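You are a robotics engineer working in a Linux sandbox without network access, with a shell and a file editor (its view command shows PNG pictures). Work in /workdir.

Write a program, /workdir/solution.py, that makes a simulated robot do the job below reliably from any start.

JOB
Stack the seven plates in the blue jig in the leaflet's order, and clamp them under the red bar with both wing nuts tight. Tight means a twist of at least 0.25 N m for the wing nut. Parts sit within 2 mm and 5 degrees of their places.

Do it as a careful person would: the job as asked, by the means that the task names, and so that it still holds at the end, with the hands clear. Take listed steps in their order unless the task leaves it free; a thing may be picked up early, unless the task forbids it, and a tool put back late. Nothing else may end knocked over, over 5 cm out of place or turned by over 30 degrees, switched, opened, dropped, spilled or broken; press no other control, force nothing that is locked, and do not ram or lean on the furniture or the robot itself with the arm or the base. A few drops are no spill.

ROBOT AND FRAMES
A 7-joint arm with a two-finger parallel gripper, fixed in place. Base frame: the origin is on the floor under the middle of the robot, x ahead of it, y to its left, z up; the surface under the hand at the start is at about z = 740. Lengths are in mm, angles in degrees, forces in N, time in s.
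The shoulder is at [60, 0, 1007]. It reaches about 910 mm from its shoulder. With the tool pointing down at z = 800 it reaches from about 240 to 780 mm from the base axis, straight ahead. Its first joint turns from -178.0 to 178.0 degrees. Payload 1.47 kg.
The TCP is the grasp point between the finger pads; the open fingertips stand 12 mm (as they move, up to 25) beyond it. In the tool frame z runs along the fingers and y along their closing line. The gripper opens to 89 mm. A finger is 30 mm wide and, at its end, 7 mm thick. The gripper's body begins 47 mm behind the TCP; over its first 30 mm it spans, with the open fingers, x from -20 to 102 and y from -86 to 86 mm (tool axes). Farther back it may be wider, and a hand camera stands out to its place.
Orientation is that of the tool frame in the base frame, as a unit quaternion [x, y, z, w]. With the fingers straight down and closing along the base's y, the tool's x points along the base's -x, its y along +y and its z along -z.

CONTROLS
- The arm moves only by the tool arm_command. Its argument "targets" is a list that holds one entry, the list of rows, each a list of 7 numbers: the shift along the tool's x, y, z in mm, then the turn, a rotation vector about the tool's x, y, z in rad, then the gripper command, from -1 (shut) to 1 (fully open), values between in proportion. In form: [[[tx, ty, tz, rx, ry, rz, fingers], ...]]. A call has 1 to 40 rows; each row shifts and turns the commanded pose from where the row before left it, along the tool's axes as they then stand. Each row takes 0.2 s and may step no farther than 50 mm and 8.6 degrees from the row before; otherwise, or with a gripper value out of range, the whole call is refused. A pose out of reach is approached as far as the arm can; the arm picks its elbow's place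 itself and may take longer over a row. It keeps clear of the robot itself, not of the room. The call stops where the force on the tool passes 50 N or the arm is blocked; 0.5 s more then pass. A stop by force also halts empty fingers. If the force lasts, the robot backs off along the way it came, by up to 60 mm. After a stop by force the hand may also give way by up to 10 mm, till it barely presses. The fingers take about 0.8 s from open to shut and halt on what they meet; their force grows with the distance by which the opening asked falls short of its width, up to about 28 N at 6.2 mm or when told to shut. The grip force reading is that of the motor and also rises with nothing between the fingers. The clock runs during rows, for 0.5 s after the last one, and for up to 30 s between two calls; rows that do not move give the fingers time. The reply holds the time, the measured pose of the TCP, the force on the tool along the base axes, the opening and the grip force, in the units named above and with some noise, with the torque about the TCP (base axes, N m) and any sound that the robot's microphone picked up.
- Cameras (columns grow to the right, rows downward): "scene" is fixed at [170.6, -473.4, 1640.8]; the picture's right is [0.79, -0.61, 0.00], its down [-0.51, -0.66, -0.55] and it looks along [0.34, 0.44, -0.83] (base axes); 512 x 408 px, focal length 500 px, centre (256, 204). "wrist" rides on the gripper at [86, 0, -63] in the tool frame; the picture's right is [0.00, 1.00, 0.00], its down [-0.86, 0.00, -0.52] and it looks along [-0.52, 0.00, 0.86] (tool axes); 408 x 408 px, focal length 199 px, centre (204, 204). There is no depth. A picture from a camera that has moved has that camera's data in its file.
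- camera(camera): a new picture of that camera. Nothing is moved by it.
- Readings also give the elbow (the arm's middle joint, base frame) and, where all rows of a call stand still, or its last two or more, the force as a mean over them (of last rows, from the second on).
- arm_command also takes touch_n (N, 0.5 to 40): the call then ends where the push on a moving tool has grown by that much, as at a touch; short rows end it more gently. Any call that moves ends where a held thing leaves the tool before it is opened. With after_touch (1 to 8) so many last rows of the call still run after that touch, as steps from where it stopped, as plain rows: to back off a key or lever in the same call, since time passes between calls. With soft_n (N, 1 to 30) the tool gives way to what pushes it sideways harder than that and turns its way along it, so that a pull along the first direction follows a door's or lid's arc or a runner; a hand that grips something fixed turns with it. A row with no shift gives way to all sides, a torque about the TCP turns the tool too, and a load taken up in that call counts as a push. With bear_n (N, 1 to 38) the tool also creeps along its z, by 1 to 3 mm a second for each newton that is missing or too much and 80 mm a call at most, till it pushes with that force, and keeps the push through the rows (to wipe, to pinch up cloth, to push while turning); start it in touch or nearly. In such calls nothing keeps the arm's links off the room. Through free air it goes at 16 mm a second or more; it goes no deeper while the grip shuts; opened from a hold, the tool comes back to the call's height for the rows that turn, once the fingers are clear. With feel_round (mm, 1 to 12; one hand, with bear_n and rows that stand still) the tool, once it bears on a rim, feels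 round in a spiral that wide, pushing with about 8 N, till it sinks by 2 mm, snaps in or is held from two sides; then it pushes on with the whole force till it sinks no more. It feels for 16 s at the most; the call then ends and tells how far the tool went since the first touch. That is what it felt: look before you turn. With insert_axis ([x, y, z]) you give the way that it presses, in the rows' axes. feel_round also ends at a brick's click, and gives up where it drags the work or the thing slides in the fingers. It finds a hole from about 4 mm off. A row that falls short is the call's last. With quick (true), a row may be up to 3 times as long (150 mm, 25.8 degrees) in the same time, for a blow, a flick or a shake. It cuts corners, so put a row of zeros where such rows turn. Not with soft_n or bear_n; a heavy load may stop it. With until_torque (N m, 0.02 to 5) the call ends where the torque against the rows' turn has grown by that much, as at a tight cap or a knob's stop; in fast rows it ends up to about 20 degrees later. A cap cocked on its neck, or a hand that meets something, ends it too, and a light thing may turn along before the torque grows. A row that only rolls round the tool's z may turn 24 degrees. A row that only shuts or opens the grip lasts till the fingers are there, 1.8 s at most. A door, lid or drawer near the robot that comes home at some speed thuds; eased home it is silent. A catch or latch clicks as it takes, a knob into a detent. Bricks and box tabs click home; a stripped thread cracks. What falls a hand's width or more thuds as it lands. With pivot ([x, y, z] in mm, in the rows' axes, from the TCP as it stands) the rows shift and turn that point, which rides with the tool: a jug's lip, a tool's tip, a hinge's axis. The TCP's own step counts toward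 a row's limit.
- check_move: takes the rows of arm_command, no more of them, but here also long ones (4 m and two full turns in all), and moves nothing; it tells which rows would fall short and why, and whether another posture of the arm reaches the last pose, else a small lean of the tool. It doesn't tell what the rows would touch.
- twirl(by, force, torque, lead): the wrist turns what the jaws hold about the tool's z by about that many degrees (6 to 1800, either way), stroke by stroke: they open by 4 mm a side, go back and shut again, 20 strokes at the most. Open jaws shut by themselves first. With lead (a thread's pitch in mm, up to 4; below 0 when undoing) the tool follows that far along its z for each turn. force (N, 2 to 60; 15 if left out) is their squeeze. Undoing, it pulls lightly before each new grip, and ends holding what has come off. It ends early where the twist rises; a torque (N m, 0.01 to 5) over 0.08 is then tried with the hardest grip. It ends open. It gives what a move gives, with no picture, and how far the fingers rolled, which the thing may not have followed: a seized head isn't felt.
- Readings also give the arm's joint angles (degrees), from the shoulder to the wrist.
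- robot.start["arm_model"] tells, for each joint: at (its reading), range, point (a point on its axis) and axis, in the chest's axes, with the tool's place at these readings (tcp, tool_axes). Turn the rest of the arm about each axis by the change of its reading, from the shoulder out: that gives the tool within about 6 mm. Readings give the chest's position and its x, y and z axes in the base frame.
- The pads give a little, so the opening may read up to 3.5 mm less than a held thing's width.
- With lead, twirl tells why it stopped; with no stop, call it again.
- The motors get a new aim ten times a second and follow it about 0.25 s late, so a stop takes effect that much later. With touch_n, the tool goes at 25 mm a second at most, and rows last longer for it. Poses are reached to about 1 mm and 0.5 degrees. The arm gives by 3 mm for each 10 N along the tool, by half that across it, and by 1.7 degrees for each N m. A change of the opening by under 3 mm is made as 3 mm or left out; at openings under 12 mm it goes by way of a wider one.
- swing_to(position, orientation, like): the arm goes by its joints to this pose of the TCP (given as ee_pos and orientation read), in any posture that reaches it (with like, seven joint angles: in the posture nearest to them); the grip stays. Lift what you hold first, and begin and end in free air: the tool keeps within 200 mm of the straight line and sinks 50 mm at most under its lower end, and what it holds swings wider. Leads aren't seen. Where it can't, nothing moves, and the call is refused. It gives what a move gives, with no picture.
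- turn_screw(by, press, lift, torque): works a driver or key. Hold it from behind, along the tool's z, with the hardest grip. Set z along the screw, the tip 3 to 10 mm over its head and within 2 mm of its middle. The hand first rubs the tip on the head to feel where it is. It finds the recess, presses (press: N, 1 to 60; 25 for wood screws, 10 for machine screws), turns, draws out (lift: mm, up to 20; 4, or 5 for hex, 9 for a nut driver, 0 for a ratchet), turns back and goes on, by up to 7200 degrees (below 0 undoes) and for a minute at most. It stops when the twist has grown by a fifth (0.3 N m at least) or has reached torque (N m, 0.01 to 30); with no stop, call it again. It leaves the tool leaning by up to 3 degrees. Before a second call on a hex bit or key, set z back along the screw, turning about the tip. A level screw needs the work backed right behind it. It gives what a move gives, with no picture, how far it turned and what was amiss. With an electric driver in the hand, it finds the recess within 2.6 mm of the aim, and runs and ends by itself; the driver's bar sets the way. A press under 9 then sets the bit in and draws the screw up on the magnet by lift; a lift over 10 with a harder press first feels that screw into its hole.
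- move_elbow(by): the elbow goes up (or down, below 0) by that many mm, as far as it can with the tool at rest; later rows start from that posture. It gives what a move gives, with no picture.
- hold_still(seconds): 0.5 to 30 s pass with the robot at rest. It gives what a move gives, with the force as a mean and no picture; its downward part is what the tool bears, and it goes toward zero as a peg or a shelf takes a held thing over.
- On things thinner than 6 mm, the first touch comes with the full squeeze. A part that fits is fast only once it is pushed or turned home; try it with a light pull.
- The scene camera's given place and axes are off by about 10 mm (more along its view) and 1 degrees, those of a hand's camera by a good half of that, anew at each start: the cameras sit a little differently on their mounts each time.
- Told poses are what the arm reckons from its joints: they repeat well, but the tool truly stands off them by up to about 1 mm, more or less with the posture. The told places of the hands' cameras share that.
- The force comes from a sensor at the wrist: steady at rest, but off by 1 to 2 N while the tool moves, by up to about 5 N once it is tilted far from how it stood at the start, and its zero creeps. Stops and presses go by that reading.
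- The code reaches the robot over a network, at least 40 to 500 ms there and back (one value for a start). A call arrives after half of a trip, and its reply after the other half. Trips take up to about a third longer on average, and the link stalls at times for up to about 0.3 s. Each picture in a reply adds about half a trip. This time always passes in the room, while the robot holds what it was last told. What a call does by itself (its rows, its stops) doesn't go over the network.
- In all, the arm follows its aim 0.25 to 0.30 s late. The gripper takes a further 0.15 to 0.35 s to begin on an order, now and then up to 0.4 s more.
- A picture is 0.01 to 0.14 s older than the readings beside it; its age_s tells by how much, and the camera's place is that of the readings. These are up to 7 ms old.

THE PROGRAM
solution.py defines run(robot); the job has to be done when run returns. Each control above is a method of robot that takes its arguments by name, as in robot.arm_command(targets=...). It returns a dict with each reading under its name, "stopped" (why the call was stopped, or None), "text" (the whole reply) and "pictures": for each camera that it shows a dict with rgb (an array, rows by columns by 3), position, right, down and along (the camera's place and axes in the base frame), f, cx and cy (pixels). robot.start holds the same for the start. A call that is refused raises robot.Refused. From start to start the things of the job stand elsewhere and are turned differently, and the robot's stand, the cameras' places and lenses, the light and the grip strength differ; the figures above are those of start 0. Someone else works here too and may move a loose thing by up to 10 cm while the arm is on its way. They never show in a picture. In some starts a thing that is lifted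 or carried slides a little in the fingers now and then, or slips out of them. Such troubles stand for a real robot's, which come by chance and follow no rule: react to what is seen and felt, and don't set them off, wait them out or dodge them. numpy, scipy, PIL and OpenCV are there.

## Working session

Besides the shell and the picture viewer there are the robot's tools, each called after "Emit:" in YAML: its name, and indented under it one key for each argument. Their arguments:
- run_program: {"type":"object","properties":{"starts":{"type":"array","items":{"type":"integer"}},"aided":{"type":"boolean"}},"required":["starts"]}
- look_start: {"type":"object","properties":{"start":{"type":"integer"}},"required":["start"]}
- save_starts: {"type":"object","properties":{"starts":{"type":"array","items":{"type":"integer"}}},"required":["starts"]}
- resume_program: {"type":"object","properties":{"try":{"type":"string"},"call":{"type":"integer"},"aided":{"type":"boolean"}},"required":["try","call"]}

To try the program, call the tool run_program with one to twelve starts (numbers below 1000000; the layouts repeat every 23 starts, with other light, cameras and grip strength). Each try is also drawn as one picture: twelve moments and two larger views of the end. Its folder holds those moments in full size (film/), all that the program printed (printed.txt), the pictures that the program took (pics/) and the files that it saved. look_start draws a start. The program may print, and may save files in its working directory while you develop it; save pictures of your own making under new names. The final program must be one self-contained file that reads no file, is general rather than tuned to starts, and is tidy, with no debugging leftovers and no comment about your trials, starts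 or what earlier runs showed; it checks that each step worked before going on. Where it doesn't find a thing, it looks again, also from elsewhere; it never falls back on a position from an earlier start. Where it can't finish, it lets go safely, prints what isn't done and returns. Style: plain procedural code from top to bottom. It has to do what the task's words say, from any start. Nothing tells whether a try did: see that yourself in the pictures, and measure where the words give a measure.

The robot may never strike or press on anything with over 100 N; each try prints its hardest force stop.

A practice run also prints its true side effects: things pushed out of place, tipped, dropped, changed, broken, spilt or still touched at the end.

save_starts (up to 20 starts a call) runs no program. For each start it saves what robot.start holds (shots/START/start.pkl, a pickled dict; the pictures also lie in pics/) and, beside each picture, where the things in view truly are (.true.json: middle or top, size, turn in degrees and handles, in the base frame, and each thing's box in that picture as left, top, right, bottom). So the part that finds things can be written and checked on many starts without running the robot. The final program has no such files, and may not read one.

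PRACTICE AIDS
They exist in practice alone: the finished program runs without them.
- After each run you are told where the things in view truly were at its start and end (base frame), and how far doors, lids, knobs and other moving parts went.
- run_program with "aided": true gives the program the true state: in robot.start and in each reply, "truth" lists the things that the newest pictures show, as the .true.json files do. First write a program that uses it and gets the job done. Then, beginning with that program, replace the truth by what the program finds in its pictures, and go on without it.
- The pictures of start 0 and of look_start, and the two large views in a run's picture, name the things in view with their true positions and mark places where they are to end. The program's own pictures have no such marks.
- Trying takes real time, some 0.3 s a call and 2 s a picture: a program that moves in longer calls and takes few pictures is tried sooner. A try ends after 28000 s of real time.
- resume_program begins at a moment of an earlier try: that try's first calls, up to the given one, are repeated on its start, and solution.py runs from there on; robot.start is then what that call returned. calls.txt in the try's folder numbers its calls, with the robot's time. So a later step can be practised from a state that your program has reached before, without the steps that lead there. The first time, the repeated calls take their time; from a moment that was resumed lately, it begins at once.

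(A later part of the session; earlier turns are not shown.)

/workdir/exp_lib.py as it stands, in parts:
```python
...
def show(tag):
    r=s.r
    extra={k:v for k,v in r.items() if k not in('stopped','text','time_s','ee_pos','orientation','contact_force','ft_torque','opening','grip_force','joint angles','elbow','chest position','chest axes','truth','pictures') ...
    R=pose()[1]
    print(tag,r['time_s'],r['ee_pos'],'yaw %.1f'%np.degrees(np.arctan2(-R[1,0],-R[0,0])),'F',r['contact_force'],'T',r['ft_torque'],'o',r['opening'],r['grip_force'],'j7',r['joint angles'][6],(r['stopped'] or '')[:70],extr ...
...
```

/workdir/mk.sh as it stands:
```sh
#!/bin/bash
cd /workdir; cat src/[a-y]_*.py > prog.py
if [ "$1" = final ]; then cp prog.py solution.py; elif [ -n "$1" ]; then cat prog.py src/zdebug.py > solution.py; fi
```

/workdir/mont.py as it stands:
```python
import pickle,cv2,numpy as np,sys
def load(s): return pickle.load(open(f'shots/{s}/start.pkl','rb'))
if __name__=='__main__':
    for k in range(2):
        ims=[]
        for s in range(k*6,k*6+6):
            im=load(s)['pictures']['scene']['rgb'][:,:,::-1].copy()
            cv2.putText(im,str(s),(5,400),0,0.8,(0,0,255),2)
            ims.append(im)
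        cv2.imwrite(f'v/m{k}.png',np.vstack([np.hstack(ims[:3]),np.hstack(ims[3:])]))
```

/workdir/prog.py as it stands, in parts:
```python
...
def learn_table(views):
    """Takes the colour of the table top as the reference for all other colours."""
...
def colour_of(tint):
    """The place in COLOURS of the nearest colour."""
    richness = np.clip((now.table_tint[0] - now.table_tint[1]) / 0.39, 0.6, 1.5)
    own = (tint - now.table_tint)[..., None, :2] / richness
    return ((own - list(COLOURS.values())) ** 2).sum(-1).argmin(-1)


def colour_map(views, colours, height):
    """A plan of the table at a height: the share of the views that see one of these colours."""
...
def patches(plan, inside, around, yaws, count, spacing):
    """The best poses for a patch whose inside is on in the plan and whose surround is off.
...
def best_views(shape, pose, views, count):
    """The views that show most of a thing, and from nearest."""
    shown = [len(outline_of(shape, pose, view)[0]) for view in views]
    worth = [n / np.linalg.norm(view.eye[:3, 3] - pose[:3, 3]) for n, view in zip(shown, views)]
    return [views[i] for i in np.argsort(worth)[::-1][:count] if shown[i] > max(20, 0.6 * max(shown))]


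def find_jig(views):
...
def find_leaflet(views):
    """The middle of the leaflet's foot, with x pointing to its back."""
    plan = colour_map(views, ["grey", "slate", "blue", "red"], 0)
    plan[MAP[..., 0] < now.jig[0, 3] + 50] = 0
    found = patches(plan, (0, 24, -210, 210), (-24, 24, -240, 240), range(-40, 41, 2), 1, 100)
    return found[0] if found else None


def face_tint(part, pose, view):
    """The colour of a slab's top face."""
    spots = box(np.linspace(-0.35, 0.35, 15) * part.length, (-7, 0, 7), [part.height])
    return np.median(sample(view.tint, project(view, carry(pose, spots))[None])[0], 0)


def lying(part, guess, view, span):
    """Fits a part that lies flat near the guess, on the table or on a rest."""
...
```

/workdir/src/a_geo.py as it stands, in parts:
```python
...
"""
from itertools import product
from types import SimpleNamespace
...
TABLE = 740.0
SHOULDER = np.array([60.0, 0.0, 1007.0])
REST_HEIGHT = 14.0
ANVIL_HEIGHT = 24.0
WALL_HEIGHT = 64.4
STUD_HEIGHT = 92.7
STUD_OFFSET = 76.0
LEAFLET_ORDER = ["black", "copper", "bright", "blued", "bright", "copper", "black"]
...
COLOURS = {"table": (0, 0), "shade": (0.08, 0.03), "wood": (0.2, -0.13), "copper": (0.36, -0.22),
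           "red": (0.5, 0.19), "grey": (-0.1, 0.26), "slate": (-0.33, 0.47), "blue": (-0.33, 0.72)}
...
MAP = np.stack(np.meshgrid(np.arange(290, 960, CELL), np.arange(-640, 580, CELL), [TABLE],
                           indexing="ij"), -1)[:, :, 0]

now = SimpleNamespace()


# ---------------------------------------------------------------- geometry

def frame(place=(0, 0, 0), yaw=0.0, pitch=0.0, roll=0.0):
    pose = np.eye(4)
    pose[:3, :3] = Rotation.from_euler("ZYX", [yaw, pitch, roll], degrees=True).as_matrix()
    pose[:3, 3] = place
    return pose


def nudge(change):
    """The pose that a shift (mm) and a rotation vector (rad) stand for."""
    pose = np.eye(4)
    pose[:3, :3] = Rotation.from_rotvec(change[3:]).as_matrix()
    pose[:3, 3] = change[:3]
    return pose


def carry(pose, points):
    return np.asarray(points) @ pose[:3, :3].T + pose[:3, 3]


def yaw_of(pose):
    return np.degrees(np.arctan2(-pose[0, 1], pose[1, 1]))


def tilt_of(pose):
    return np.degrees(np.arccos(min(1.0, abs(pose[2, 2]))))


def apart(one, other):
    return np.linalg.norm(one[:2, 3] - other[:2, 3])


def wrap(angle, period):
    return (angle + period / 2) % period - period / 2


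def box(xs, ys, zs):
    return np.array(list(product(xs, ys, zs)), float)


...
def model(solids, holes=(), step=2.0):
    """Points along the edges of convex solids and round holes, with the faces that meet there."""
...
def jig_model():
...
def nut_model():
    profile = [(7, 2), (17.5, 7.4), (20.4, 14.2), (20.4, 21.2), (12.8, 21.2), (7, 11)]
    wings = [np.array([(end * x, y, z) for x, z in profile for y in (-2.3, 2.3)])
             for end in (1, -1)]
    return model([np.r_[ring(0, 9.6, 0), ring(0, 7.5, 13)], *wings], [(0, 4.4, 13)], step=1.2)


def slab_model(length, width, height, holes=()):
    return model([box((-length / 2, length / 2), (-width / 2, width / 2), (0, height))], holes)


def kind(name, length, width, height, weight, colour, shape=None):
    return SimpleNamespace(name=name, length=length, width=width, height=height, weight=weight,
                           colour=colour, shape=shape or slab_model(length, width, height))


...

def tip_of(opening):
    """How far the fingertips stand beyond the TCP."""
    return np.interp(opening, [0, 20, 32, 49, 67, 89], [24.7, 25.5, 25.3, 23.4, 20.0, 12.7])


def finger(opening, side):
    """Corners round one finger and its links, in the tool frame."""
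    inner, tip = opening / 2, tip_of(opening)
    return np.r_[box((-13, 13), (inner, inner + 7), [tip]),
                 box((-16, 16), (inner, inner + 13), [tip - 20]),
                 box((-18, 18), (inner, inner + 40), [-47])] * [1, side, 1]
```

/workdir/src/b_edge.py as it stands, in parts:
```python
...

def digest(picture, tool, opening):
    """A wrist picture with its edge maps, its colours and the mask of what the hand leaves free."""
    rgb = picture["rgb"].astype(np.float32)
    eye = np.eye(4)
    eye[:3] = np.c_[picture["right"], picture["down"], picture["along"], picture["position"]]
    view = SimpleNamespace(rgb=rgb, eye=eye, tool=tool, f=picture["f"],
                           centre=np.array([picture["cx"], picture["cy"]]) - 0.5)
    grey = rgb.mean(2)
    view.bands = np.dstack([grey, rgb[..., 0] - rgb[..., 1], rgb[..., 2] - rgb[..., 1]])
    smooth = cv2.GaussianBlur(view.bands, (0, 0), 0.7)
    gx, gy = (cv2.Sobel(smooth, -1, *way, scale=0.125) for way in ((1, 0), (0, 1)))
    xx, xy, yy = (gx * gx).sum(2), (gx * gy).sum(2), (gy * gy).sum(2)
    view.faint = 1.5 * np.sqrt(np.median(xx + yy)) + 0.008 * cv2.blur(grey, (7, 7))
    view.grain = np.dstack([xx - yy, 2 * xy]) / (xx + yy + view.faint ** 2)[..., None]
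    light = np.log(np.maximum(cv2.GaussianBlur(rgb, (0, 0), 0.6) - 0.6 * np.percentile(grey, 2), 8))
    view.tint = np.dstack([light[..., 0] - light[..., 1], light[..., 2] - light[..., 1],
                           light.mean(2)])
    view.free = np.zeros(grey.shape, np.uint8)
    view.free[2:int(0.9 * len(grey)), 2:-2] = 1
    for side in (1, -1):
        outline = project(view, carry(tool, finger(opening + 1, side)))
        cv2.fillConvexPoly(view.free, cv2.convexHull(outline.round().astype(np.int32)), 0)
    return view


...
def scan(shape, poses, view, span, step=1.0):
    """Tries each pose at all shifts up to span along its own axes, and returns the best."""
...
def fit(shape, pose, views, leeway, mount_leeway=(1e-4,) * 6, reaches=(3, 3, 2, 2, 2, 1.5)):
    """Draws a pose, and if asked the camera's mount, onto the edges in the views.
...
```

```bash
cd /workdir && python - <<'E'
from mont import load
import numpy as np
print({tuple(np.round(load(s)['chest position']).tolist()) for s in range(23)})
print([np.round(load(s)['ee_pos']).astype(int).tolist() for s in range(0,23,3)])
s=open('src/b_edge.py').read()
s=s.replace('''def digest(picture, tool, opening):''','''def eye_of(picture):
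    eye = np.eye(4)
    eye[:3] = np.c_[picture["right"], picture["down"], picture["along"], picture["position"]]
    return eye


def digest(picture, tool, opening):''').replace('''    eye = np.eye(4)
    eye[:3] = np.c_[picture["right"], picture["down"], picture["along"], picture["position"]]
    view = SimpleNamespace(rgb=rgb, eye=eye,''','''    view = SimpleNamespace(rgb=rgb, eye=eye_of(picture),''')
open('src/b_edge.py','w').write(s)
s=open('src/a_geo.py').read()
s=s.replace('''now = SimpleNamespace()
''','''now = SimpleNamespace()


class Setback(Exception):
    """A step did not work."""
''')
s=s.replace('''def tip_of(''','''LEAFLET = model([np.r_[box((0, 195), (-220, 220), [0]), box([130], (-220, 220), [268])]], step=500)
RAIL = model([box((-6, 6), (-32, 32), (0, REST_HEIGHT))], step=500)
JIG_ROOM = model([box((-98, 98), (-42, 42), (0, 20)), box((-80, 80), (-22, 22), (0, 100))], step=500)


def tip_of(''').replace('''}


LEAFLET =''','''}
LEAFLET =''')
s+='''
@cache
def hand(opening):
    """Points on the fingers, the gripper's body, the camera and the wrist, in the tool frame."""
    side = min(86, opening / 2 + 42)
    return model([finger(opening, 1), finger(opening, -1),
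                  box((-20, 20), (-side, side), (-77, -47)),
                  box((20, 104), (-24, 24), (-100, -47)),
                  box((-50, 50), (-70, 70), (-170, -77))], step=9).point

'''
s=s.replace("from itertools import product","from functools import cache\nfrom itertools import product")
open('src/a_geo.py','w').write(s)
E
cat >> src/c_find.py <<'E'

def covers(pose, xs, ys, points):
    """Whether points lie over a rectangle in a pose's frame."""
    local = carry(np.linalg.inv(pose), points)
    return ((local[..., 0] > xs[0]) & (local[..., 0] < xs[1])
            & (local[..., 1] > ys[0]) & (local[..., 1] < ys[1]))


def find_shapes(part, colours, views, count):
    """The poses of all flat-lying things of a part's shape that show one of these colours."""
    length, width = part.length / 2, part.width / 2
    found = []
    for colour in colours:
        plan = colour_map(views, [colour], 16)
        plan[covers(now.jig, (-100, 100), (-45, 45), MAP)] = 0
        plan[covers(now.leaflet, (-2, 400), (-230, 230), MAP)] = 0
        if part is KINDS["nut"]:
            guesses = patches(plan, (-8, 8, -8, 8), (-26, 26, -26, 26), [0], 12 * count, 30)
        else:
            guesses = patches(np.sqrt(plan), (-length, length, -width, width),
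                              (-length - 10, length + 10, -width - 10, width + 10),
                              range(0, 180, 5), 2 * count + 2, 35)
        for guess in guesses:
            guess[2, 3] += max(0, 16 - part.height)
            near = best_views(part.shape, guess, views, 3)
            poses = [lying(part, guess, view, 6) for view in near]
            poses = [fit(part.shape, pose, near, (3, 3, 2, 0.5, 0.5, 5)) for pose in poses]
            found += [(np.mean([support(part.shape, pose, view) for view in near]), pose)
                      for pose in poses]
    kept = []
    for score, pose in sorted(found, key=lambda entry: -entry[0]):
        middle = carry(pose, box(np.linspace(-0.8, 0.8, 9) * length, [0], [0]))
        if score > part.proof and not any(
                covers(other, (-length, length), (-width - 6, width + 6), middle).any()
                for other in kept):
            kept.append(pose)
    return kept


def find_parts(views):
    """All loose parts that the views show, each with its kind and pose."""
    names, plate = list(COLOURS), KINDS["bright"]
    parts, greys = [], []
    for pose in find_shapes(plate, ["grey", "copper", "blue"], views, 4):
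        tints = np.array([face_tint(plate, pose, view)
                          for view in best_views(plate.shape, pose, views, 8)])
        colours = [names[i] for i in colour_of(tints)]
        if "copper" in colours or "wood" in colours:
            parts.append(("copper", pose))
        elif "blue" in colours:
            parts.append(("blued", pose))
        elif "grey" in colours:
            greys.append((np.median(tints[:, 2]) - now.table_tint[2], pose))
    greys.sort(key=lambda entry: entry[0])
    blacks = now.todo.count("black")
    if len(greys) != blacks + now.todo.count("bright"):
        blacks = sum(shade < -0.4 for shade, _ in greys)
    parts += [("black" if i < blacks else "bright", pose) for i, (_, pose) in enumerate(greys)]
    parts += [("bar", pose) for pose in find_shapes(KINDS["bar"], ["red"], views, 1)[:1]]
    parts += [("nut", pose) for pose in find_shapes(KINDS["nut"], ["grey"], views, 2)[:2]]
    return [SimpleNamespace(name=name, pose=pose) for name, pose in parts]

E
cat > src/d_move.py <<'E'

# ---------------------------------------------------------------- moving the arm

def downward(place, yaw, lean=0.0):
    """A tool pose with the fingers down; a lean points them toward the camera's side."""
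    return frame(place, yaw, 180 + lean)


def raised(pose, by):
    return frame([0, 0, by]) @ pose


def bearing(pose):
    return np.degrees(np.arctan2(pose[1, 3], pose[0, 3] - SHOULDER[0]))


def wrist_turn(pose):
    """Where a tool pose lies in the last joint's range, from 0 to 360."""
    return (bearing(pose) - yaw_of(pose)) % 360


def overreach(pose):
    """By how much a tool pose is too far for the arm; below 0 where it is within reach."""
    arm = carry(pose, [0, 0, -246.8]) - SHOULDER
    along = arm @ pose[:3, 2]
    return np.hypot(along, np.linalg.norm(arm - along * pose[:3, 2]) - 76) - 636


def drawn_in(pose):
    """The pose, moved toward the robot as far as is needed to reach it."""
    while overreach(pose) > 0 and pose[0, 3] > 200:
        pose = frame(carry(frame(yaw=bearing(pose)), [-3, 0, 0])) @ pose
    return pose


def way(start, goal, step=40.0, turn=8.0):
    """Poses along a straight line, turning the way that the last joint allows."""
    spin = (bearing(goal) - wrist_turn(goal)) - (bearing(start) - wrist_turn(start))
    rest = Rotation.from_matrix((frame(yaw=spin) @ start)[:3, :3].T @ goal[:3, :3]).as_rotvec()
    shift = goal[:3, 3] - start[:3, 3]
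    count = 1 + int(max(np.linalg.norm(shift) / step,
                        (abs(spin) + np.degrees(np.linalg.norm(rest))) / turn))
    poses = []
    for share in np.arange(1, count + 1) / count:
        poses.append(frame(yaw=spin * share) @ start @ nudge(np.r_[0, 0, 0, rest * share]))
        poses[-1][:3, 3] = start[:3, 3] + shift * share
    return poses


def clearance(points, but=None):
    """The gap between points and the nearest known thing."""
    things = [(now.jig, JIG_ROOM), (now.leaflet, LEAFLET)] + [(rail, RAIL) for rail in now.rails]
    things += [(part.pose, KINDS[part.name].shape) for part in now.parts if part is not but]
    gap = np.inf
    for pose, shape in things:
        if pose is not None:
            local = carry(np.linalg.inv(pose), points)
            for planes in shape.faces:
                gap = min(gap, (local @ planes[:, :3].T + planes[:, 3]).max(1).min())
    return gap


def note(reply):
    """Keeps a reply's readings, and tells whether the call ran to its end."""
    now.tool = np.eye(4)
    now.tool[:3] = np.c_[Rotation.from_quat(reply["orientation"]).as_matrix(), reply["ee_pos"]]
    now.opening = reply["opening"]
    now.force, now.torque = np.array(reply["contact_force"]), np.array(reply["ft_torque"])
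    return not reply.get("stopped")


def follow(poses, **options):
    """Moves through poses, and tells whether the last one was reached without a stop."""
    rows = []
    for before, after in zip([now.tool, *poses], poses):
        step = np.linalg.inv(before) @ after
        rows.append([*step[:3, 3].tolist(), *Rotation.from_matrix(step[:3, :3]).as_rotvec().tolist(),
                     now.fingers])
    return all(note(now.robot.arm_command(targets=[rows[i:i + 40]], **options))
               for i in range(0, len(rows), 40))


def move(*goals, step=40.0):
    """Moves through free air."""
    poses = [now.tool]
    for goal in goals:
        poses += way(poses[-1], goal, step)
    if not follow(poses[1:] + poses[-1:]):
        raise Setback("a move was cut short")


def settle(goal):
    """Goes to a pose nearby and corrects what the arm misses."""
    for _ in range(5):
        move(goal)
        miss = np.linalg.inv(goal) @ now.tool
        if np.linalg.norm(miss[:2, 3]) < 0.3 and abs(miss[2, 3]) < 0.6 and abs(yaw_of(miss)) < 0.3:
            break


def feel(goal, force, step):
    """Moves slowly until a touch, and tells whether the goal was reached without one."""
    return follow(way(now.tool, goal, step), touch_n=force)


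def travel(goal):
    """Goes to a tool pose: up, over and down, on a way that clears the known things."""
    points = hand(round(now.opening))
    if now.load is not None:
        points = np.r_[points, carry(now.load.pose, KINDS[now.load.name].shape.point[::4])]
    best, widest = None, -np.inf
    for height, back in ((880, 0), (920, 0), (920, 50), (970, 50), (970, 120)):
        ends = [frame([-back, 0, max(0, height - pose[2, 3])]) @ pose for pose in (now.tool, goal)]
        across = [drawn_in(pose) for pose in [ends[0], *way(*ends)]]
        gap = clearance(np.vstack([carry(pose, points) for pose in across]))
        if gap > widest + 1:
            best, widest = across, gap
        if gap > 12:
            break
    move(*best, goal, step=46.0)


def grip(opening):
    now.fingers = float(np.clip(opening / 44.45 - 1, -1, 1))
    follow([now.tool])


def wait():
    """Lets the arm come to rest, so that the force is a steady mean."""
    note(now.robot.hold_still(seconds=0.5))


def look():
    picture = now.robot.camera(camera="wrist")["pictures"]["wrist"]
    now.tool = eye_of(picture) @ now.tool_from_eye
    return digest(picture, now.tool, now.opening)

E
cat > src/e_scene.py <<'E'

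# ---------------------------------------------------------------- getting to know the table

def sweep(turn):
    """Pictures of the whole table from above; each turn sees it from other places."""
    rows = [((470, 15), (590, 25)), ((380, 15), (530, 25)), ((430, 30), (610, 10))][turn % 3]
    across = [(330, 110, -120, -350), (390, 210, 0, -210, -420), (280, 60, -170, -400)][turn % 3]
    grip(89)
    views = []
    for (x, lean), ys in zip(rows, (across, across[::-1])):
        for y in ys:
            travel(drawn_in(downward([x, y, 950], -180, -lean)))
            views.append(look())
    return views


def measure_jig():
    """Looks at the jig from all round, to fit both its pose and the camera's mount."""
    now.jig = frame(now.jig[:3, 3], 90 + wrap(yaw_of(now.jig) - 90, 180))
    views = []
    for along, across, height, yaw in ((0, 0, 160, 45), (0, -10, 160, 0), (15, -10, 125, 0),
                                       (0, 45, 175, 90), (0, 25, 135, 90), (0, -10, 160, 135),
                                       (45, -10, 135, 180), (-30, -10, 135, 180),
                                       (0, 0, 165, 180), (0, 0, 120, 180)):
        travel(drawn_in(now.jig @ downward([along, across, height], yaw)))
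        views.append(look())
    leeway = (10, 10, 0.1, 0.1, 0.1, 4)
    now.jig = fit(JIG, now.jig, views, leeway, (6, 6, 6, 1, 1, 1), (12, 10, 8, 8, 6, 6, 4, 4))
    now.jig = fit(JIG, now.jig, views, leeway, (2, 2, 2, 1, 1, 1))
    return min(support(JIG, now.jig, view) for view in views) > 0.4


def take_stock(views):
    """Finds the parts that are still to be fitted, and tells whether all are there."""
    now.leaflet = find_leaflet(views)
    now.parts = find_parts(views)
    for part in now.parts:
        if part.name != "nut" and abs(part.pose[2, 3] - TABLE - REST_HEIGHT) < 4:
            now.rails += [part.pose @ frame([x, 0, -REST_HEIGHT]) for x in (-30, 30)]
    return sorted(part.name for part in now.parts) == sorted(now.todo)


def search(views=()):
    """Sweeps the table, again and from elsewhere, until all parts are found."""
    views = list(views)
    for turn in range(bool(views), 3):
        if views and take_stock(views):
            return
        views = views[-10:] + sweep(turn)
    take_stock(views)


def get_ready():
    start = downward([450, now.tool[1, 3] / 2, 1070], -180)
    note(now.robot.swing_to(position=start[:3, 3].tolist(),
                            orientation=Rotation.from_matrix(start[:3, :3]).as_quat().tolist(),
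                            like=[float(bearing(start)), -10, 0, 110, 0, 80, 0]))
    for turn in range(3):
        now.mount = np.eye(4)
        views = sweep(turn)
        learn_table(views)
        now.jig = find_jig(views)
        if now.jig is not None:
            now.leaflet = find_leaflet(views)
            if measure_jig():
                return search(views)
    raise Setback("the jig was not found")

E
cat > src/f_pick.py <<'E'

# ---------------------------------------------------------------- picking up

def grasps(part):
    """Ways to take a part: each is a cost, a tool pose, an opening and the width then held."""
    what, pose = KINDS[part.name], part.pose
    leans = (0, -4, -8, -12, -16, -20, -24, -28, -33)
    if part.name == "nut":
        ways = [(0, yaw, 0, lean, 56, 42) for yaw in (90, 270) for lean in leans]
        ways += [(20 + abs(twist) / 3, yaw + twist, 0, lean, 38, 18)
                 for yaw in (0, 180) for twist in (0, -25, 25) for lean in leans]
    else:
        ways = [(0.5 * abs(twist), yaw + twist, 0, lean, 50, what.width)
                for yaw in (0, 180) for twist in (0, -10, 10, -20, 20) for lean in leans]
        ways += [(8, yaw, shift, 0, 50, what.width) for yaw in (0, 180) for shift in (-15, 15)]
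    for cost, yaw, shift, lean, opening, width in ways:
        sink = np.sin(np.radians(-lean))
        low = 2.5 if part.name == "nut" else what.height - 9.5 - 5 * sink
        tool = pose @ downward([shift, 0, low + 11 * sink], yaw, lean)
        tool = tool @ frame([0, 0, -tip_of(width)])
        lowest = carry(tool, box((-11, 11), (-width / 2, width / 2), [tip_of(width)]))[:, 2].min()
        tool = raised(tool, max(0, TABLE + 0.3 - lowest))
        if overreach(tool) < 0 and 15 < wrist_turn(tool) < 345:
            yield SimpleNamespace(cost=cost - lean + abs(wrist_turn(tool) - 180) / 90, tool=tool,
                                  opening=opening, width=width, lean=lean, twist=wrap(yaw, 90))


def best_grasp(part):
    best, lowest = None, np.inf
    for grasp in sorted(grasps(part), key=lambda grasp: grasp.cost):
        if grasp.cost < lowest:
            gap = clearance(carry(grasp.tool, hand(grasp.opening)), but=part)
            if grasp.cost + 8 * max(0, 4 - gap) < lowest:
                best, lowest = grasp, grasp.cost + 8 * max(0, 4 - gap)
    if best is None:
        raise Setback(f"the {KINDS[part.name].name} is out of reach")
    return best


def backed(tool, by):
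    return drawn_in(tool @ frame([0, 0, -by]))


def check_place(part):
    """Takes a close look at a part, and tells whether it lies where it is expected."""
    what, view = KINDS[part.name], look()
    turns = range(0, 180, 8) if part.name == "nut" else range(-6, 7, 2)
    pose = scan(what.shape, [part.pose @ frame(yaw=turn) for turn in turns], view, (8, 8, 0))
    pose = fit(what.shape, pose, [view], (3, 3, 0.5, 0.3, 0.3, 5))
    if support(what.shape, pose, view) < what.proof:
        return False
    part.pose = pose
    return True


def pick(name):
    """Takes up the nearest part of a kind, and returns the grasp."""
    what = KINDS[name]
    if not any(part.name == name for part in now.parts):
        raise Setback(f"no {what.name} was found")
    part = min((part for part in now.parts if part.name == name),
               key=lambda part: apart(part.pose, now.jig))
    grasp = best_grasp(part)
    grip(grasp.opening)
    travel(backed(grasp.tool, 42))
    if not check_place(part):
        move(drawn_in(backed(grasp.tool, 70) @ frame([-40, 0, 0])))
        if not check_place(part):
            raise Setback(f"the {what.name} is not where it was")
    grasp = best_grasp(part)
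    grip(grasp.opening)
    if abs(wrist_turn(grasp.tool) - wrist_turn(now.tool)) > 30:
        travel(backed(grasp.tool, 42))
    settle(backed(grasp.tool, 26 if name == "nut" else 18))
    wait()
    empty = now.force[2]
    if not feel(grasp.tool, 6, 2.5):
        if now.tool[2, 3] > grasp.tool[2, 3] + 2.5:
            raise Setback(f"the fingers met something over the {what.name}")
        move(raised(now.tool, 0.3 + tip_of(grasp.width) - tip_of(grasp.opening)))
    grip(0)
    if not -4 < now.opening - grasp.width < 2 + 0.4 * abs(grasp.twist):
        grip(grasp.opening)
        raise Setback(f"the fingers missed the {what.name}")
    now.parts.remove(part)
    held = frame(yaw=0) @ np.linalg.inv(now.tool) @ part.pose @ frame(yaw=grasp.twist)
    held[1, 3] = 0
    now.load = SimpleNamespace(name=name, pose=held, grasp=grasp, source=part.pose)
    move(drawn_in(raised(now.tool, 25)), step=8)
    wait()
    now.load.weight = empty - now.force[2]


def check_hold():
    """Measures how the held part sits in the fingers now."""
    what, held = KINDS[now.load.name], now.load.pose
    view = look()
    across = np.abs(held[1, :3]) > 0.7
    middle = frame([0, 0, what.height / 2])
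    turned = [now.tool @ held @ middle @ nudge(np.r_[0, 0, 0, across * np.radians(turn)])
              @ np.linalg.inv(middle) for turn in range(-12, 13, 2)]
    pose = scan(what.shape, turned, view, np.where(across, 0, 8))
    pose = fit(what.shape, pose, [view], np.r_[np.where(across, 1, 3), np.where(across, 3, 0.7)])
    if now.opening < now.load.grasp.width - 5 or support(what.shape, pose, view) < 0.35:
        raise Setback(f"the {what.name} has shifted in the fingers")
    now.load.pose = np.linalg.inv(now.tool) @ pose


def tool_for(pose):
    """The tool pose that brings the held part to a pose, or to the same turned end for end."""
    tools = [pose @ frame(yaw=yaw) @ np.linalg.inv(now.load.pose) for yaw in (0, 180)]
    return min(tools, key=lambda tool: abs(wrist_turn(tool) - 110))


def set_aside():
    """Puts the held part down on a free spot of the table."""
    name, points = now.load.name, hand(56)
    load = carry(now.load.pose, KINDS[name].shape.point[::4])
    yaw = 90 * (abs(now.load.pose[1, 0]) > 0.7)
    spots = []
    for x, y in product(range(400, 621, 20), range(-380, 381, 20)):
        tool = tool_for(frame([x, y, TABLE], yaw + np.degrees(np.arctan2(y, x - SHOULDER[0]))))
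        gap = clearance(carry(tool, np.r_[points[::3], load]))
        spots.append((20 * max(0, 25 - gap) + 20 * max(0, overreach(tool) + 20)
                      + apart(tool, now.tool), tool))
    tool = min(spots, key=lambda spot: spot[0])[1]
    travel(raised(tool, 20))
    feel(raised(tool, -1), 4, 1.5)
    now.parts.append(SimpleNamespace(name=name, pose=tool @ now.load.pose))
    let_go(now.opening + 14)
    move(backed(now.tool, 40))


def let_go(opening):
    grip(opening)
    now.load = None

E
cat > src/g_stack.py <<'E'

# ---------------------------------------------------------------- stacking

def probe(height):
    """Presses lightly on the middle of the stack, and returns the height of what was touched."""
    tool = now.jig @ downward([0, 0, height + tip_of(0)], 180)
    grip(0)
    move(raised(tool, max(22, now.tool[2, 3] - tool[2, 3])), raised(tool, 22))
    if feel(raised(tool, 5), 6, 2.5):
        feel(raised(tool, -14), 6, 1.0)
    wait()
    found = height + now.tool[2, 3] - tool[2, 3]
    move(now.jig @ downward([0, 0, 125], 180))
    return found


def lower_in(seat, mouth):
    """Lowers the held part through the jig's mouth to its seat, both heights above the table."""
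    travel(tool_for(raised(now.jig, STUD_HEIGHT + 14)))
    for _ in range(3):
        check_hold()
        goal = tool_for(raised(now.jig, seat))
        settle(raised(goal, mouth - seat + 5))
        wait()
        free = now.force
        for _ in range(4):
            if feel(goal, 12, 2.0) or now.tool[2, 3] < goal[2, 3] + 1:
                return
            if now.opening < 10:
                raise Setback("the part slipped out of the fingers")
            wait()
            goal = frame([*(now.force - free)[:2] * 0.12, 0]) @ goal
            tips = carry(now.tool, box((-11, 11), [0], [tip_of(now.opening)]))[:, 2].min()
            if tips < now.jig[2, 3] + seat + 0.5 and now.tool[2, 3] < goal[2, 3] + mouth - seat - 1:
                return
        move(raised(goal, STUD_HEIGHT + 14 - seat), step=10)
    raise Setback("the part does not go into the jig")


def stack(name, seat):
    """Lays a plate or the bar on the stack, whose top is at the seat's height."""
    what = KINDS[name]
    pick(name)
    lower_in(seat, STUD_HEIGHT if name == "bar" else WALL_HEIGHT)
    let_go(what.width + 12)
    move(raised(now.tool, 24))
    top = probe(seat + what.height) - now.probe_error
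    if abs(top - seat - what.height) > 2:
        raise Setback(f"the {what.name} does not lie on the stack")

E
cat > src/h_nut.py <<'E'

# ---------------------------------------------------------------- the wing nuts

def stud(end, height=0.0):
    return now.jig @ frame([end * STUD_OFFSET, 0, height])


def turning(end, angle, step, sink=0.0):
    """Tool poses that turn clockwise round a stud."""
    axis = frame(stud(end)[:3, 3])
    count = int(np.ceil(angle / step))
    return [axis @ frame([0, 0, -sink * share], -angle * share) @ np.linalg.inv(axis) @ now.tool
            for share in np.arange(1, count + 1) / count]


def nut_on(end):
    """Looks at the nut on a stud: its height above the table and the yaw of its wings."""
    shape, view = KINDS["nut"].shape, look()
    poses = [stud(end, 83) @ frame(yaw=yaw) for yaw in range(0, 180, 8)]
    pose = fit(shape, scan(shape, poses, view, (1, 1, 11)), [view], (0.3, 0.3, 4, 0.3, 0.3, 8))
    if support(shape, pose, view) < 0.4:
        raise Setback("a wing nut is not on its stud")
    return SimpleNamespace(end=end, height=pose[2, 3] - now.jig[2, 3], yaw=yaw_of(pose), tight=False)


def start_nut(end):
    """Sets a nut on a stud and turns it until its thread holds."""
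    pick("nut")
    if now.load.grasp.width < 30 or now.load.grasp.lean:
        set_aside()
        pick("nut")
    yaw = bearing(stud(end)) - 45
    over = downward(stud(end, STUD_HEIGHT + 35)[:3, 3], yaw)
    travel(over)
    check_hold()
    over[:3, 3] += stud(end, STUD_HEIGHT + 3)[:3, 3] - (over @ now.load.pose)[:3, 3]
    settle(over)
    feel(raised(over, -10), 3, 1.0)
    follow(turning(end, 290, 12), bear_n=5)
    height = (now.tool @ now.load.pose)[2, 3] - now.jig[2, 3]
    if height > STUD_HEIGHT - 6:
        move(raised(now.tool, 20), step=4)
        raise Setback("the wing nut does not go onto its stud")
    let_go(56)
    move(raised(now.tool, 22))
    return nut_on(end)


def take_by_hub(nut, room):
    """Grips a nut on its stud across the hub, with room in the wrist to turn it by some degrees."""
    place = stud(nut.end, nut.height + 2.5 + tip_of(18))
    turn = (bearing(place) - nut.yaw) % 180
    turn += 180 * (turn < 15 or turn + 180 + room / 2 < 270 - room / 2 + 0 * room and room < 100)
    tool = downward(place[:3, 3], bearing(place) - turn)
    grip(56)
    if apart(now.tool, tool) > 10:
        travel(raised(tool, 25))
    else:
        move(raised(tool, 0 if now.tool[2, 3] < tool[2, 3] + 5 else 22))
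    settle(tool)
    grip(0)
    if not 12 < now.opening < 22:
        raise Setback("the fingers missed the wing nut's hub")


def run_down(nut):
    """Gives a nut up to half a turn, and tells whether it has met the bar."""
    take_by_hub(nut, 180)
    angle = min(180, 345 - wrist_turn(now.tool))
    seated = not follow(turning(nut.end, angle, 12, angle / 360 * 1.3), until_torque=0.15)
    grip(56)
    return seated


def tighten(nut, twist):
    """Turns a seated nut in small steps until it resists with a twist, and tells whether it did."""
    take_by_hub(nut, 90)
    wait()
    zero, reached = now.torque[2], 0.0
    while reached < twist and wrist_turn(now.tool) < 340:
        follow(turning(nut.end, np.clip((twist - reached) * 35, 4, 12), 4) )
        reached = now.torque[2] - zero
    grip(56)
    return reached >= twist

E
cat > src/i_run.py <<'E'

# ---------------------------------------------------------------- the job

def recover():
    """Gets the hand free and empty, and finds the parts anew."""
    if now.load is not None and now.opening > now.load.grasp.width - 5:
        move(drawn_in(raised(now.tool, max(0, 875 - now.tool[2, 3]))), step=10)
        set_aside()
    now.load = None
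    search()


def insist(step, *arguments):
    """Tries a step several times."""
    for attempt in range(5):
        try:
            if attempt:
                recover()
            return step(*arguments)
        except Setback as setback:
            trouble = setback
    raise trouble


def clamp(nuts):
    seated = [False, False]
    for _ in range(40):
        if all(seated):
            break
        i = max((i for i in (0, 1) if not seated[i]),
                key=lambda i: nuts[i].height + 1.5 * (apart(now.tool, stud(nuts[i].end)) < 10) * (nuts[i].height > 78.5))
        seated[i] = run_down(nuts[i])
        nuts[i] = nut_on(nuts[i].end)
    for twist in (0.35, 0.6, 0.6):
        for i in (0, 1):
            for _ in range(4):
                nuts[i].tight = tighten(nuts[i], twist)
                done = nuts[i].tight
                nuts[i] = nut_on(nuts[i].end)
                if done:
                    break


def run(robot):
    now.robot, now.fingers, now.load = robot, 1.0, None
    now.jig, now.leaflet, now.parts, now.rails = None, None, [], []
    now.todo = [*LEAFLET_ORDER, "bar", "nut", "nut"]
    note(robot.start)
    now.tool_from_eye = np.linalg.inv(eye_of(robot.start["pictures"]["wrist"])) @ now.tool
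    try:
        get_ready()
        now.probe_error = probe(ANVIL_HEIGHT) - ANVIL_HEIGHT
        seat = ANVIL_HEIGHT
        for name in [*LEAFLET_ORDER, "bar"]:
            insist(stack, name, seat)
            now.todo.remove(name)
            seat += KINDS[name].height
        nuts = []
        for end in (1, -1):
            nuts.append(insist(start_nut, end))
            now.todo.remove("nut")
        clamp(nuts)
    except Setback as setback:
        print(f"Not done: {setback}.")
    move(drawn_in(raised(now.tool, 100)))
E
python - <<'E'
s=open('/workdir/src/a_geo.py').read()
i=s.index('def kind('); j=s.index('LEAFLET = model')
s=s[:i]+'''def kind(name, length, width, height, weight, proof=0.55, shape=None):
    """A kind of part; proof is how much of its outline a picture has to bear out."""
    return SimpleNamespace(name=name, length=length, width=width, height=height, weight=weight,
                           proof=proof, shape=shape or slab_model(length, width, height))


KINDS = {
    "black": kind("black plate", 100, 32, 9, 2.3),
    "bright": kind("bright plate", 100, 32, 5, 1.25),
    "copper": kind("copper plate", 100, 32, 4, 1.1),
    "blued": kind("blued plate", 100, 32, 6, 1.55),
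    "bar": kind("red bar", 180, 24, 10, 3.3, 0.6,
                slab_model(180, 24, 10, [(STUD_OFFSET, 4.6, 10), (-STUD_OFFSET, 4.6, 10)])),
    "nut": kind("wing nut", 42, 19, 21, 0.35, 0.4, nut_model()),
}
JIG = jig_model()
'''+s[j:]
open('/workdir/src/a_geo.py','w').write(s)
E
cat > src/zdebug.py <<'E'


# ---- development only
import pickle as _pk, traceback as _tb, time as _time
_log=open('log.txt','w'); _views=[]; _depth=[0]; _t=[0.0]; _truth={}
def _v(T): return np.r_[T[:3,3],yaw_of(T),tilt_of(T)].round(1).tolist()
def _say(*a): print(f'{_t[0]:7.1f}','  '*_depth[0],*a,file=_log,flush=True)
def _short(x):
    if isinstance(x,np.ndarray) and x.shape==(4,4): return _v(x)
    if isinstance(x,SimpleNamespace): return {k:_short(v) for k,v in vars(x).items() if k in('name','pose','tool','lean','twist','width','height','yaw','end','cost','weight')} if not hasattr(x,'rgb') else 'view'
    if isinstance(x,(float,np.floating)): return round(float(x),2)
    if isinstance(x,(list,tuple)): return [_short(y) for y in x] if len(x)<12 else f'[{len(x)}]'
    return x
def _wrap(name,after=None):
    f=globals()[name]
    def g(*a,**k):
        _say('>',name,*_short(a)); _depth[0]+=1
        try: r=f(*a,**k)
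        except Setback as e:
            _depth[0]-=1; _say('! '+name,e)
            if not hasattr(e,'said'): e.said=1; print(round(_t[0]),name,e)
            raise
        _depth[0]-=1; _say('<',name,_short(r),after() if after else ''); return r
    globals()[name]=g
_note=note; _calls=[0]
def note(reply):
    r=_note(reply); _t[0]=reply['time_s']; _calls[0]+=1
    _say('.',_calls[0]-1,_v(now.tool),'F',reply['contact_force'],'T',reply['ft_torque'],'o',reply['opening'],(reply.get('stopped') or '')[:90],*[str(v)[:60] for k,v in reply.items() if 'sound' in k or 'heard' in k or 'felt' in k])
    return r
_digest=digest
def digest(picture,tool,opening):
    _calls[0]+=1
    _views.append((_t[0],picture,tool,opening,now.mount)); _say('* view',len(_views)-1,_v(tool)); return _digest(picture,tool,opening)
_support=support; _last=[0]
def support(*a):
    _last[0]=round(float(_support(*a)),2); return _last[0]
_wrap('find_jig'); _wrap('measure_jig',lambda:(_v(now.jig),now.mount[:3,3].round(2),np.degrees(Rotation.from_matrix(now.mount[:3,:3]).as_rotvec()).round(2),_last))
_wrap('take_stock',lambda:(_v(now.leaflet),[(p.name,_v(p.pose)) for p in now.parts]))
_wrap('check_place',lambda:_last); _wrap('best_grasp'); _wrap('pick',lambda:_short(now.load))
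_wrap('check_hold',lambda:(_v(frame(pitch=180)@now.load.pose),_last)); _wrap('nut_on',lambda:_last)
for _n in ('probe','lower_in','stack','set_aside','start_nut','run_down','tighten','recover','sweep'): _wrap(_n)
_run=run
def run(robot):
    t0=_time.time()
    try: _run(robot)
    except Exception: _say(_tb.format_exc()); print(_tb.format_exc()[-600:])
    _pk.dump(_views,open('views.pkl','wb')); print('end',round(_t[0]),'real',round(_time.time()-t0))
E
./mk.sh dev; python - <<'E'
import sys; sys.path.insert(0,'/workdir')
from prog import *
np.set_printoptions(suppress=True,precision=2)
print(downward([0,0,0],-180,-25)[:3,:3], yaw_of(downward([0,0,0],-120,-25)))
E
```

```text
{(-0.0, -0.0, 1007.0)}
[[374, 154, 1028], [415, 324, 1018], [322, -329, 1054], [296, 296, 1054], [386, -322, 1064], [457, -106, 1123], [391, 16, 1121], [451, -260, 1095]]
[[ 0.91  0.   -0.42]
 [ 0.   -1.   -0.  ]
 [-0.42  0.   -0.91]] -119.99999999999997
```

```bash
cd /workdir && python - <<'E'
def sub(f,a,b):
    s=open(f).read(); assert a in s,(f,a); open(f,'w').write(s.replace(a,b))
sub('src/e_scene.py',"-180, -lean)","-180, lean)")
sub('src/f_pick.py',"(0, -4, -8, -12, -16, -20, -24, -28, -33)","(0, 4, 8, 12, 16, 20, 24, 28, 33)")
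sub('src/f_pick.py',"np.radians(-lean)","np.radians(lean)")
sub('src/f_pick.py',"cost=cost - lean","cost=cost + lean")
sub('src/f_pick.py',"frame(yaw=0) @ ","")
s=open('src/h_nut.py').read()
i=s.index('def take_by_hub'); j=s.index('    settle(tool)\n    grip(0)')
s=s[:i]+'''def take_by_hub(nut):
    """Grips a nut on its stud across the hub, with the wrist wound back."""
    place = stud(nut.end, nut.height + 2.5 + tip_of(18))
    tool = downward(place[:3, 3], bearing(place) - 15 - (bearing(place) - 15 - nut.yaw) % 180)
    grip(56)
    if apart(now.tool, tool) > 10:
        travel(raised(tool, 25))
    else:
        move(raised(tool, max(0, now.tool[2, 3] - tool[2, 3])))
'''+s[j:]
s=s.replace("take_by_hub(nut, 180)","take_by_hub(nut)").replace("take_by_hub(nut, 90)","take_by_hub(nut)")
open('src/h_nut.py','w').write(s)
E
cat > sub.py <<'E'
def sub(f,a,b):
    f='/workdir/src/'+f; s=open(f).read(); assert s.count(a)>=1,(f,a); open(f,'w').write(s.replace(a,b))
def between(f,a,b,new):
    f='/workdir/src/'+f; s=open(f).read(); i=s.index(a); j=s.index(b,i) if b else len(s); open(f,'w').write(s[:i]+new+s[j:])
E
./mk.sh dev
```

```text
(no output)
```

Emit:
run_program:
  starts: [0]

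```text
start 0: the program ran to its end; ended at 249 s after 142 calls; force stops 0; side effects: layer is still touched; picture: runs/011_start0/film.png
truly, at the start (base frame, mm): thick black plate middle [490.0, 120.0, 758.0], turned 4.0 degrees; copper plate middle [507.0, -202.0, 756.0], turned 13.0 degrees; bright plate middle [481.0, 239.0, 756.0], turned 4.0 degrees; blued plate middle [533.0, -319.0, 757.0], turned 13.0 degrees; bright plate middle [494.0, 60.0, 756.0], turned 4.0 degrees; copper plate middle [486.0, 179.0, 756.0], turned 4.0 degrees; thick black plate middle [520.0, -261.0, 758.0], turned 13.0 degrees; clamp bar middle [546.0, -378.0, 759.0], turned 13.0 degrees; wing nut middle [459.0, -39.0, 750.0], turned 155.0 degrees; wing nut middle [461.0, -108.0, 750.0], turned 28.0 degrees; plate rest middle [488.0, 150.0, 747.0], turned -86.0 degrees
truly, at the end (base frame, mm): thick black plate middle [490.0, 119.0, 758.0], turned 4.0 degrees; copper plate middle [507.0, -202.0, 756.0], turned 13.0 degrees; bright plate middle [481.0, 239.0, 756.0], turned 4.0 degrees; blued plate middle [533.0, -319.0, 757.0], turned 13.0 degrees; bright plate middle [494.0, 60.0, 756.0], turned 4.0 degrees; copper plate middle [486.0, 179.0, 756.0], turned 4.0 degrees; thick black plate middle [520.0, -261.0, 758.0], turned 13.0 degrees; clamp bar middle [546.0, -378.0, 759.0], turned 13.0 degrees; wing nut middle [459.0, -39.0, 750.0], turned 155.0 degrees; wing nut middle [461.0, -108.0, 750.0], turned 28.0 degrees; plate rest middle [488.0, 150.0, 747.0], turned -86.0 degrees; leaflet middle [780.0, -2.0, 873.0], turned -87.0 degrees; plate rest middle [526.0, -290.0, 747.0], turned -77.0 degrees
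82 pick the black plate is not where it was
122 pick the black plate is not where it was
161 pick the black plate is not where it was
201 pick the black plate is not where it was

  File "solution.py", line 1015, in run
    insist(stack, name, seat)
    ~~~~~~^^^^^^^^^^^^^^^^^^^
  File "solution.py", line 979, in insist
    return step(*arguments)
  File "solution.py", line 1043, in g
    try: r=f(*a,**k)
           ~^^^^^^^^
  File "solution.py", line 870, in stack
    pick(name)
    ~~~~^^^^^^
  File "solution.py", line 1043, in g
    try: r=f(*a,**k)
           ~^^^^^^^^
  File "solution.py", line 775, in pick
    now.parts.remove(part)
    ~~~~~~~~~~~~~~~~^^^^^^
ValueError: The truth value of an array with more than one element is ambiguous. Use a.any() or a.all()

end 249 real 217
```

```bash
cd /workdir && grep -v '^ *[0-9.]* *\. ' runs/011_start0/log.txt | grep -v '\* view' | cut -c1-420 | head -24; grep -A12 '> pick' runs/011_start0/log.txt | head -14 | cut -c1-200; wc -l prog.py
```

```text
    3.8  > sweep 0
   26.6  < sweep ['view', 'view', 'view', 'view', 'view', 'view', 'view', 'view'] 
   26.6  > find_jig ['view', 'view', 'view', 'view', 'view', 'view', 'view', 'view']
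   26.6  < find_jig [606.3, 9.6, 740.0, 90.4, 0.0] 
   26.6  > measure_jig
   53.9  < measure_jig True ([604.4, 10.9, 740.0, 90.0, 0.1], array([ 1.79,  3.46, -0.26]), array([ 0.33, -0.79,  0.13]), [0.62])
   53.9  > take_stock ['view', 'view', 'view', 'view', 'view', 'view', 'view', 'view']
   53.9  < take_stock True ([686.0, -4.0, 740.0, 2.0, 0.0], [('copper', [506.6, -200.8, 753.5, 12.6, 0.1]), ('blued', [532.7, -317.5, 755.7, 12.5, 0.1]), ('copper', [485.3, 180.3, 754.2, 4.4, 0.2]), ('black', [519.6, -259.1, 758.7, 12.7, 0.1]), ('black', [489.7, 120.1, 758.5, 4.1, 0.1]), ('bright', [480.6, 239.7, 754.1, 4.2, 0.1]), ('bright', [493.9, 60.8, 754.2, 4.3, 0.3]), ('bar', [545.6, -376.4, 753.5, 12.5, 0.1])
   53.9  > probe 24.0
   75.0  < probe 24.1 
   75.0  > stack black 24.0
   75.0    > pick black
   75.0      > best_grasp {'name': 'black', 'pose': [489.7, 120.1, 758.5, 4.1, 0.1]}
   75.0      < best_grasp {'cost': 0.13, 'tool': [489.7, 120.1, 783.3, -175.9, 0.1], 'width': 32, 'lean': 0, 'twist': 0.0} 
   80.4      > check_place {'name': 'black', 'pose': [489.7, 120.1, 758.5, 4.1, 0.1]}
   80.4      < check_place False [0.47]
   82.0      > check_place {'name': 'black', 'pose': [489.7, 120.1, 758.5, 4.1, 0.1]}
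   82.0      < check_place False [0.54]
   82.0    ! pick the black plate is not where it was
   82.0  ! stack the black plate is not where it was
   82.0  > recover
   82.0    > sweep 0
  105.7    < sweep ['view', 'view', 'view', 'view', 'view', 'view', 'view', 'view'] 
  105.7    > take_stock ['view', 'view', 'view', 'view', 'view', 'view', 'view', 'view']
   75.0    > pick black
   75.0      > best_grasp {'name': 'black', 'pose': [489.7, 120.1, 758.5, 4.1, 0.1]}
   75.0      < best_grasp {'cost': 0.13, 'tool': [489.7, 120.1, 783.3, -175.9, 0.1], 'width': 32, 'lean': 0, 'twist': 0.0} 
   76.7      . 45 [603.8, 10.9, 864.9, -89.8, 0.2] F [-0.2, 0.0, -0.1] T [0.0, -0.04, 0.0] o 49.9 
   80.4      . 46 [489.3, 119.7, 825.9, -175.5, 0.4] F [-0.3, 0.1, 0.0] T [-0.02, -0.05, 0.0] o 49.9 
   80.4      > check_place {'name': 'black', 'pose': [489.7, 120.1, 758.5, 4.1, 0.1]}
   80.4        * view 18 [489.3, 119.7, 825.7, -175.6, 0.0]
   80.4      < check_place False [0.47]
   82.0      . 48 [449.8, 117.2, 852.4, -176.0, 0.4] F [0.8, -0.1, 0.1] T [0.01, 0.05, 0.0] o 49.9 
   82.0      > check_place {'name': 'black', 'pose': [489.7, 120.1, 758.5, 4.1, 0.1]}
   82.0        * view 19 [449.7, 116.4, 851.9, -176.1, 0.6]
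   82.0      < check_place False [0.54]
   82.0    ! pick the black plate is not where it was
--
1025 prog.py
```

```bash
cd /workdir && wc -l src/* | tail -12 && python - <<'E'
from sub import *
between('c_find.py','''    parts += [("bar", pose)''','    parts += [("nut"','''    parts = [(name, pose @ frame([0, 0, plate.height - KINDS[name].height])) for name, pose in parts]
    parts += [("bar", pose) for pose in find_shapes(KINDS["bar"], ["red"], views, 1)[:1]]
''')
sub('f_pick.py',"now.parts.remove(part)","now.parts = [other for other in now.parts if other is not part]")
E
./mk.sh dev; cat > lg.sh <<'E'
#!/bin/bash
# lg.sh dir [from] [to] : high-level log
awk -v a=${2:-0} -v b=${3:-99999} '$1>=a && $1<=b' /workdir/runs/$1/log.txt | grep -v '^ *[0-9.]* *\. ' | grep -v '\* view' | grep -v '> \(best_grasp\|check_\|find_\|measure\|take_stock\|probe\|nut_on\|sweep\)\|< \(sweep\|stack\|lower_in\)' | tr -d "'{}" | tr -s ' ' | cut -c1-${W:-170}
E
cat > raw.sh <<'E'
#!/bin/bash
awk -v a=${2:-0} -v b=${3:-99999} '$1>=a && $1<=b' /workdir/runs/$1/log.txt | tr -d "'{}," | tr -s ' ' | cut -c1-${W:-150}
E
chmod +x *.sh
```

```text
  177 src/a_geo.py
  143 src/b_edge.py
  165 src/c_find.py
  137 src/d_move.py
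   68 src/e_scene.py
  137 src/f_pick.py
   50 src/g_stack.py
   83 src/h_nut.py
   65 src/i_run.py
   47 src/zdebug.py
 1072 total
```

Emit:
run_program:
  starts: [0]

```text
start 0: the program ran to its end; ended at 1067 s after 633 calls; force stops 1, the hardest at 50 N; side effects: none; picture: runs/012_start0/film.png
truly, at the start (base frame, mm): thick black plate middle [490.0, 120.0, 758.0], turned 4.0 degrees; copper plate middle [507.0, -202.0, 756.0], turned 13.0 degrees; bright plate middle [481.0, 239.0, 756.0], turned 4.0 degrees; blued plate middle [533.0, -319.0, 757.0], turned 13.0 degrees; bright plate middle [494.0, 60.0, 756.0], turned 4.0 degrees; copper plate middle [486.0, 179.0, 756.0], turned 4.0 degrees; thick black plate middle [520.0, -261.0, 758.0], turned 13.0 degrees; clamp bar middle [546.0, -378.0, 759.0], turned 13.0 degrees; wing nut middle [459.0, -39.0, 750.0], turned 155.0 degrees; wing nut middle [461.0, -108.0, 750.0], turned 28.0 degrees; plate rest middle [488.0, 150.0, 747.0], turned -86.0 degrees
truly, at the end (base frame, mm): thick black plate middle [605.0, 10.0, 768.0], turned 90.0 degrees; copper plate middle [605.0, 10.0, 795.0], turned 90.0 degrees; bright plate middle [605.0, 10.0, 790.0], turned 90.0 degrees; blued plate middle [605.0, 10.0, 785.0], turned 90.0 degrees; bright plate middle [605.0, 10.0, 779.0], turned 90.0 degrees; thick black plate middle [605.0, 10.0, 801.0], turned 90.0 degrees; clamp bar middle [605.0, 10.0, 811.0], turned 90.0 degrees; wing nut middle [605.0, 86.0, 826.0], turned -1.0 degrees; wing nut middle [605.0, -66.0, 826.0], turned -43.0 degrees; leaflet middle [780.0, -2.0, 873.0], turned -87.0 degrees; plate rest middle [526.0, -290.0, 747.0], turned -77.0 degrees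; plate rest middle [488.0, 150.0, 747.0], turned -86.0 degrees
end 1066 real 1046
```

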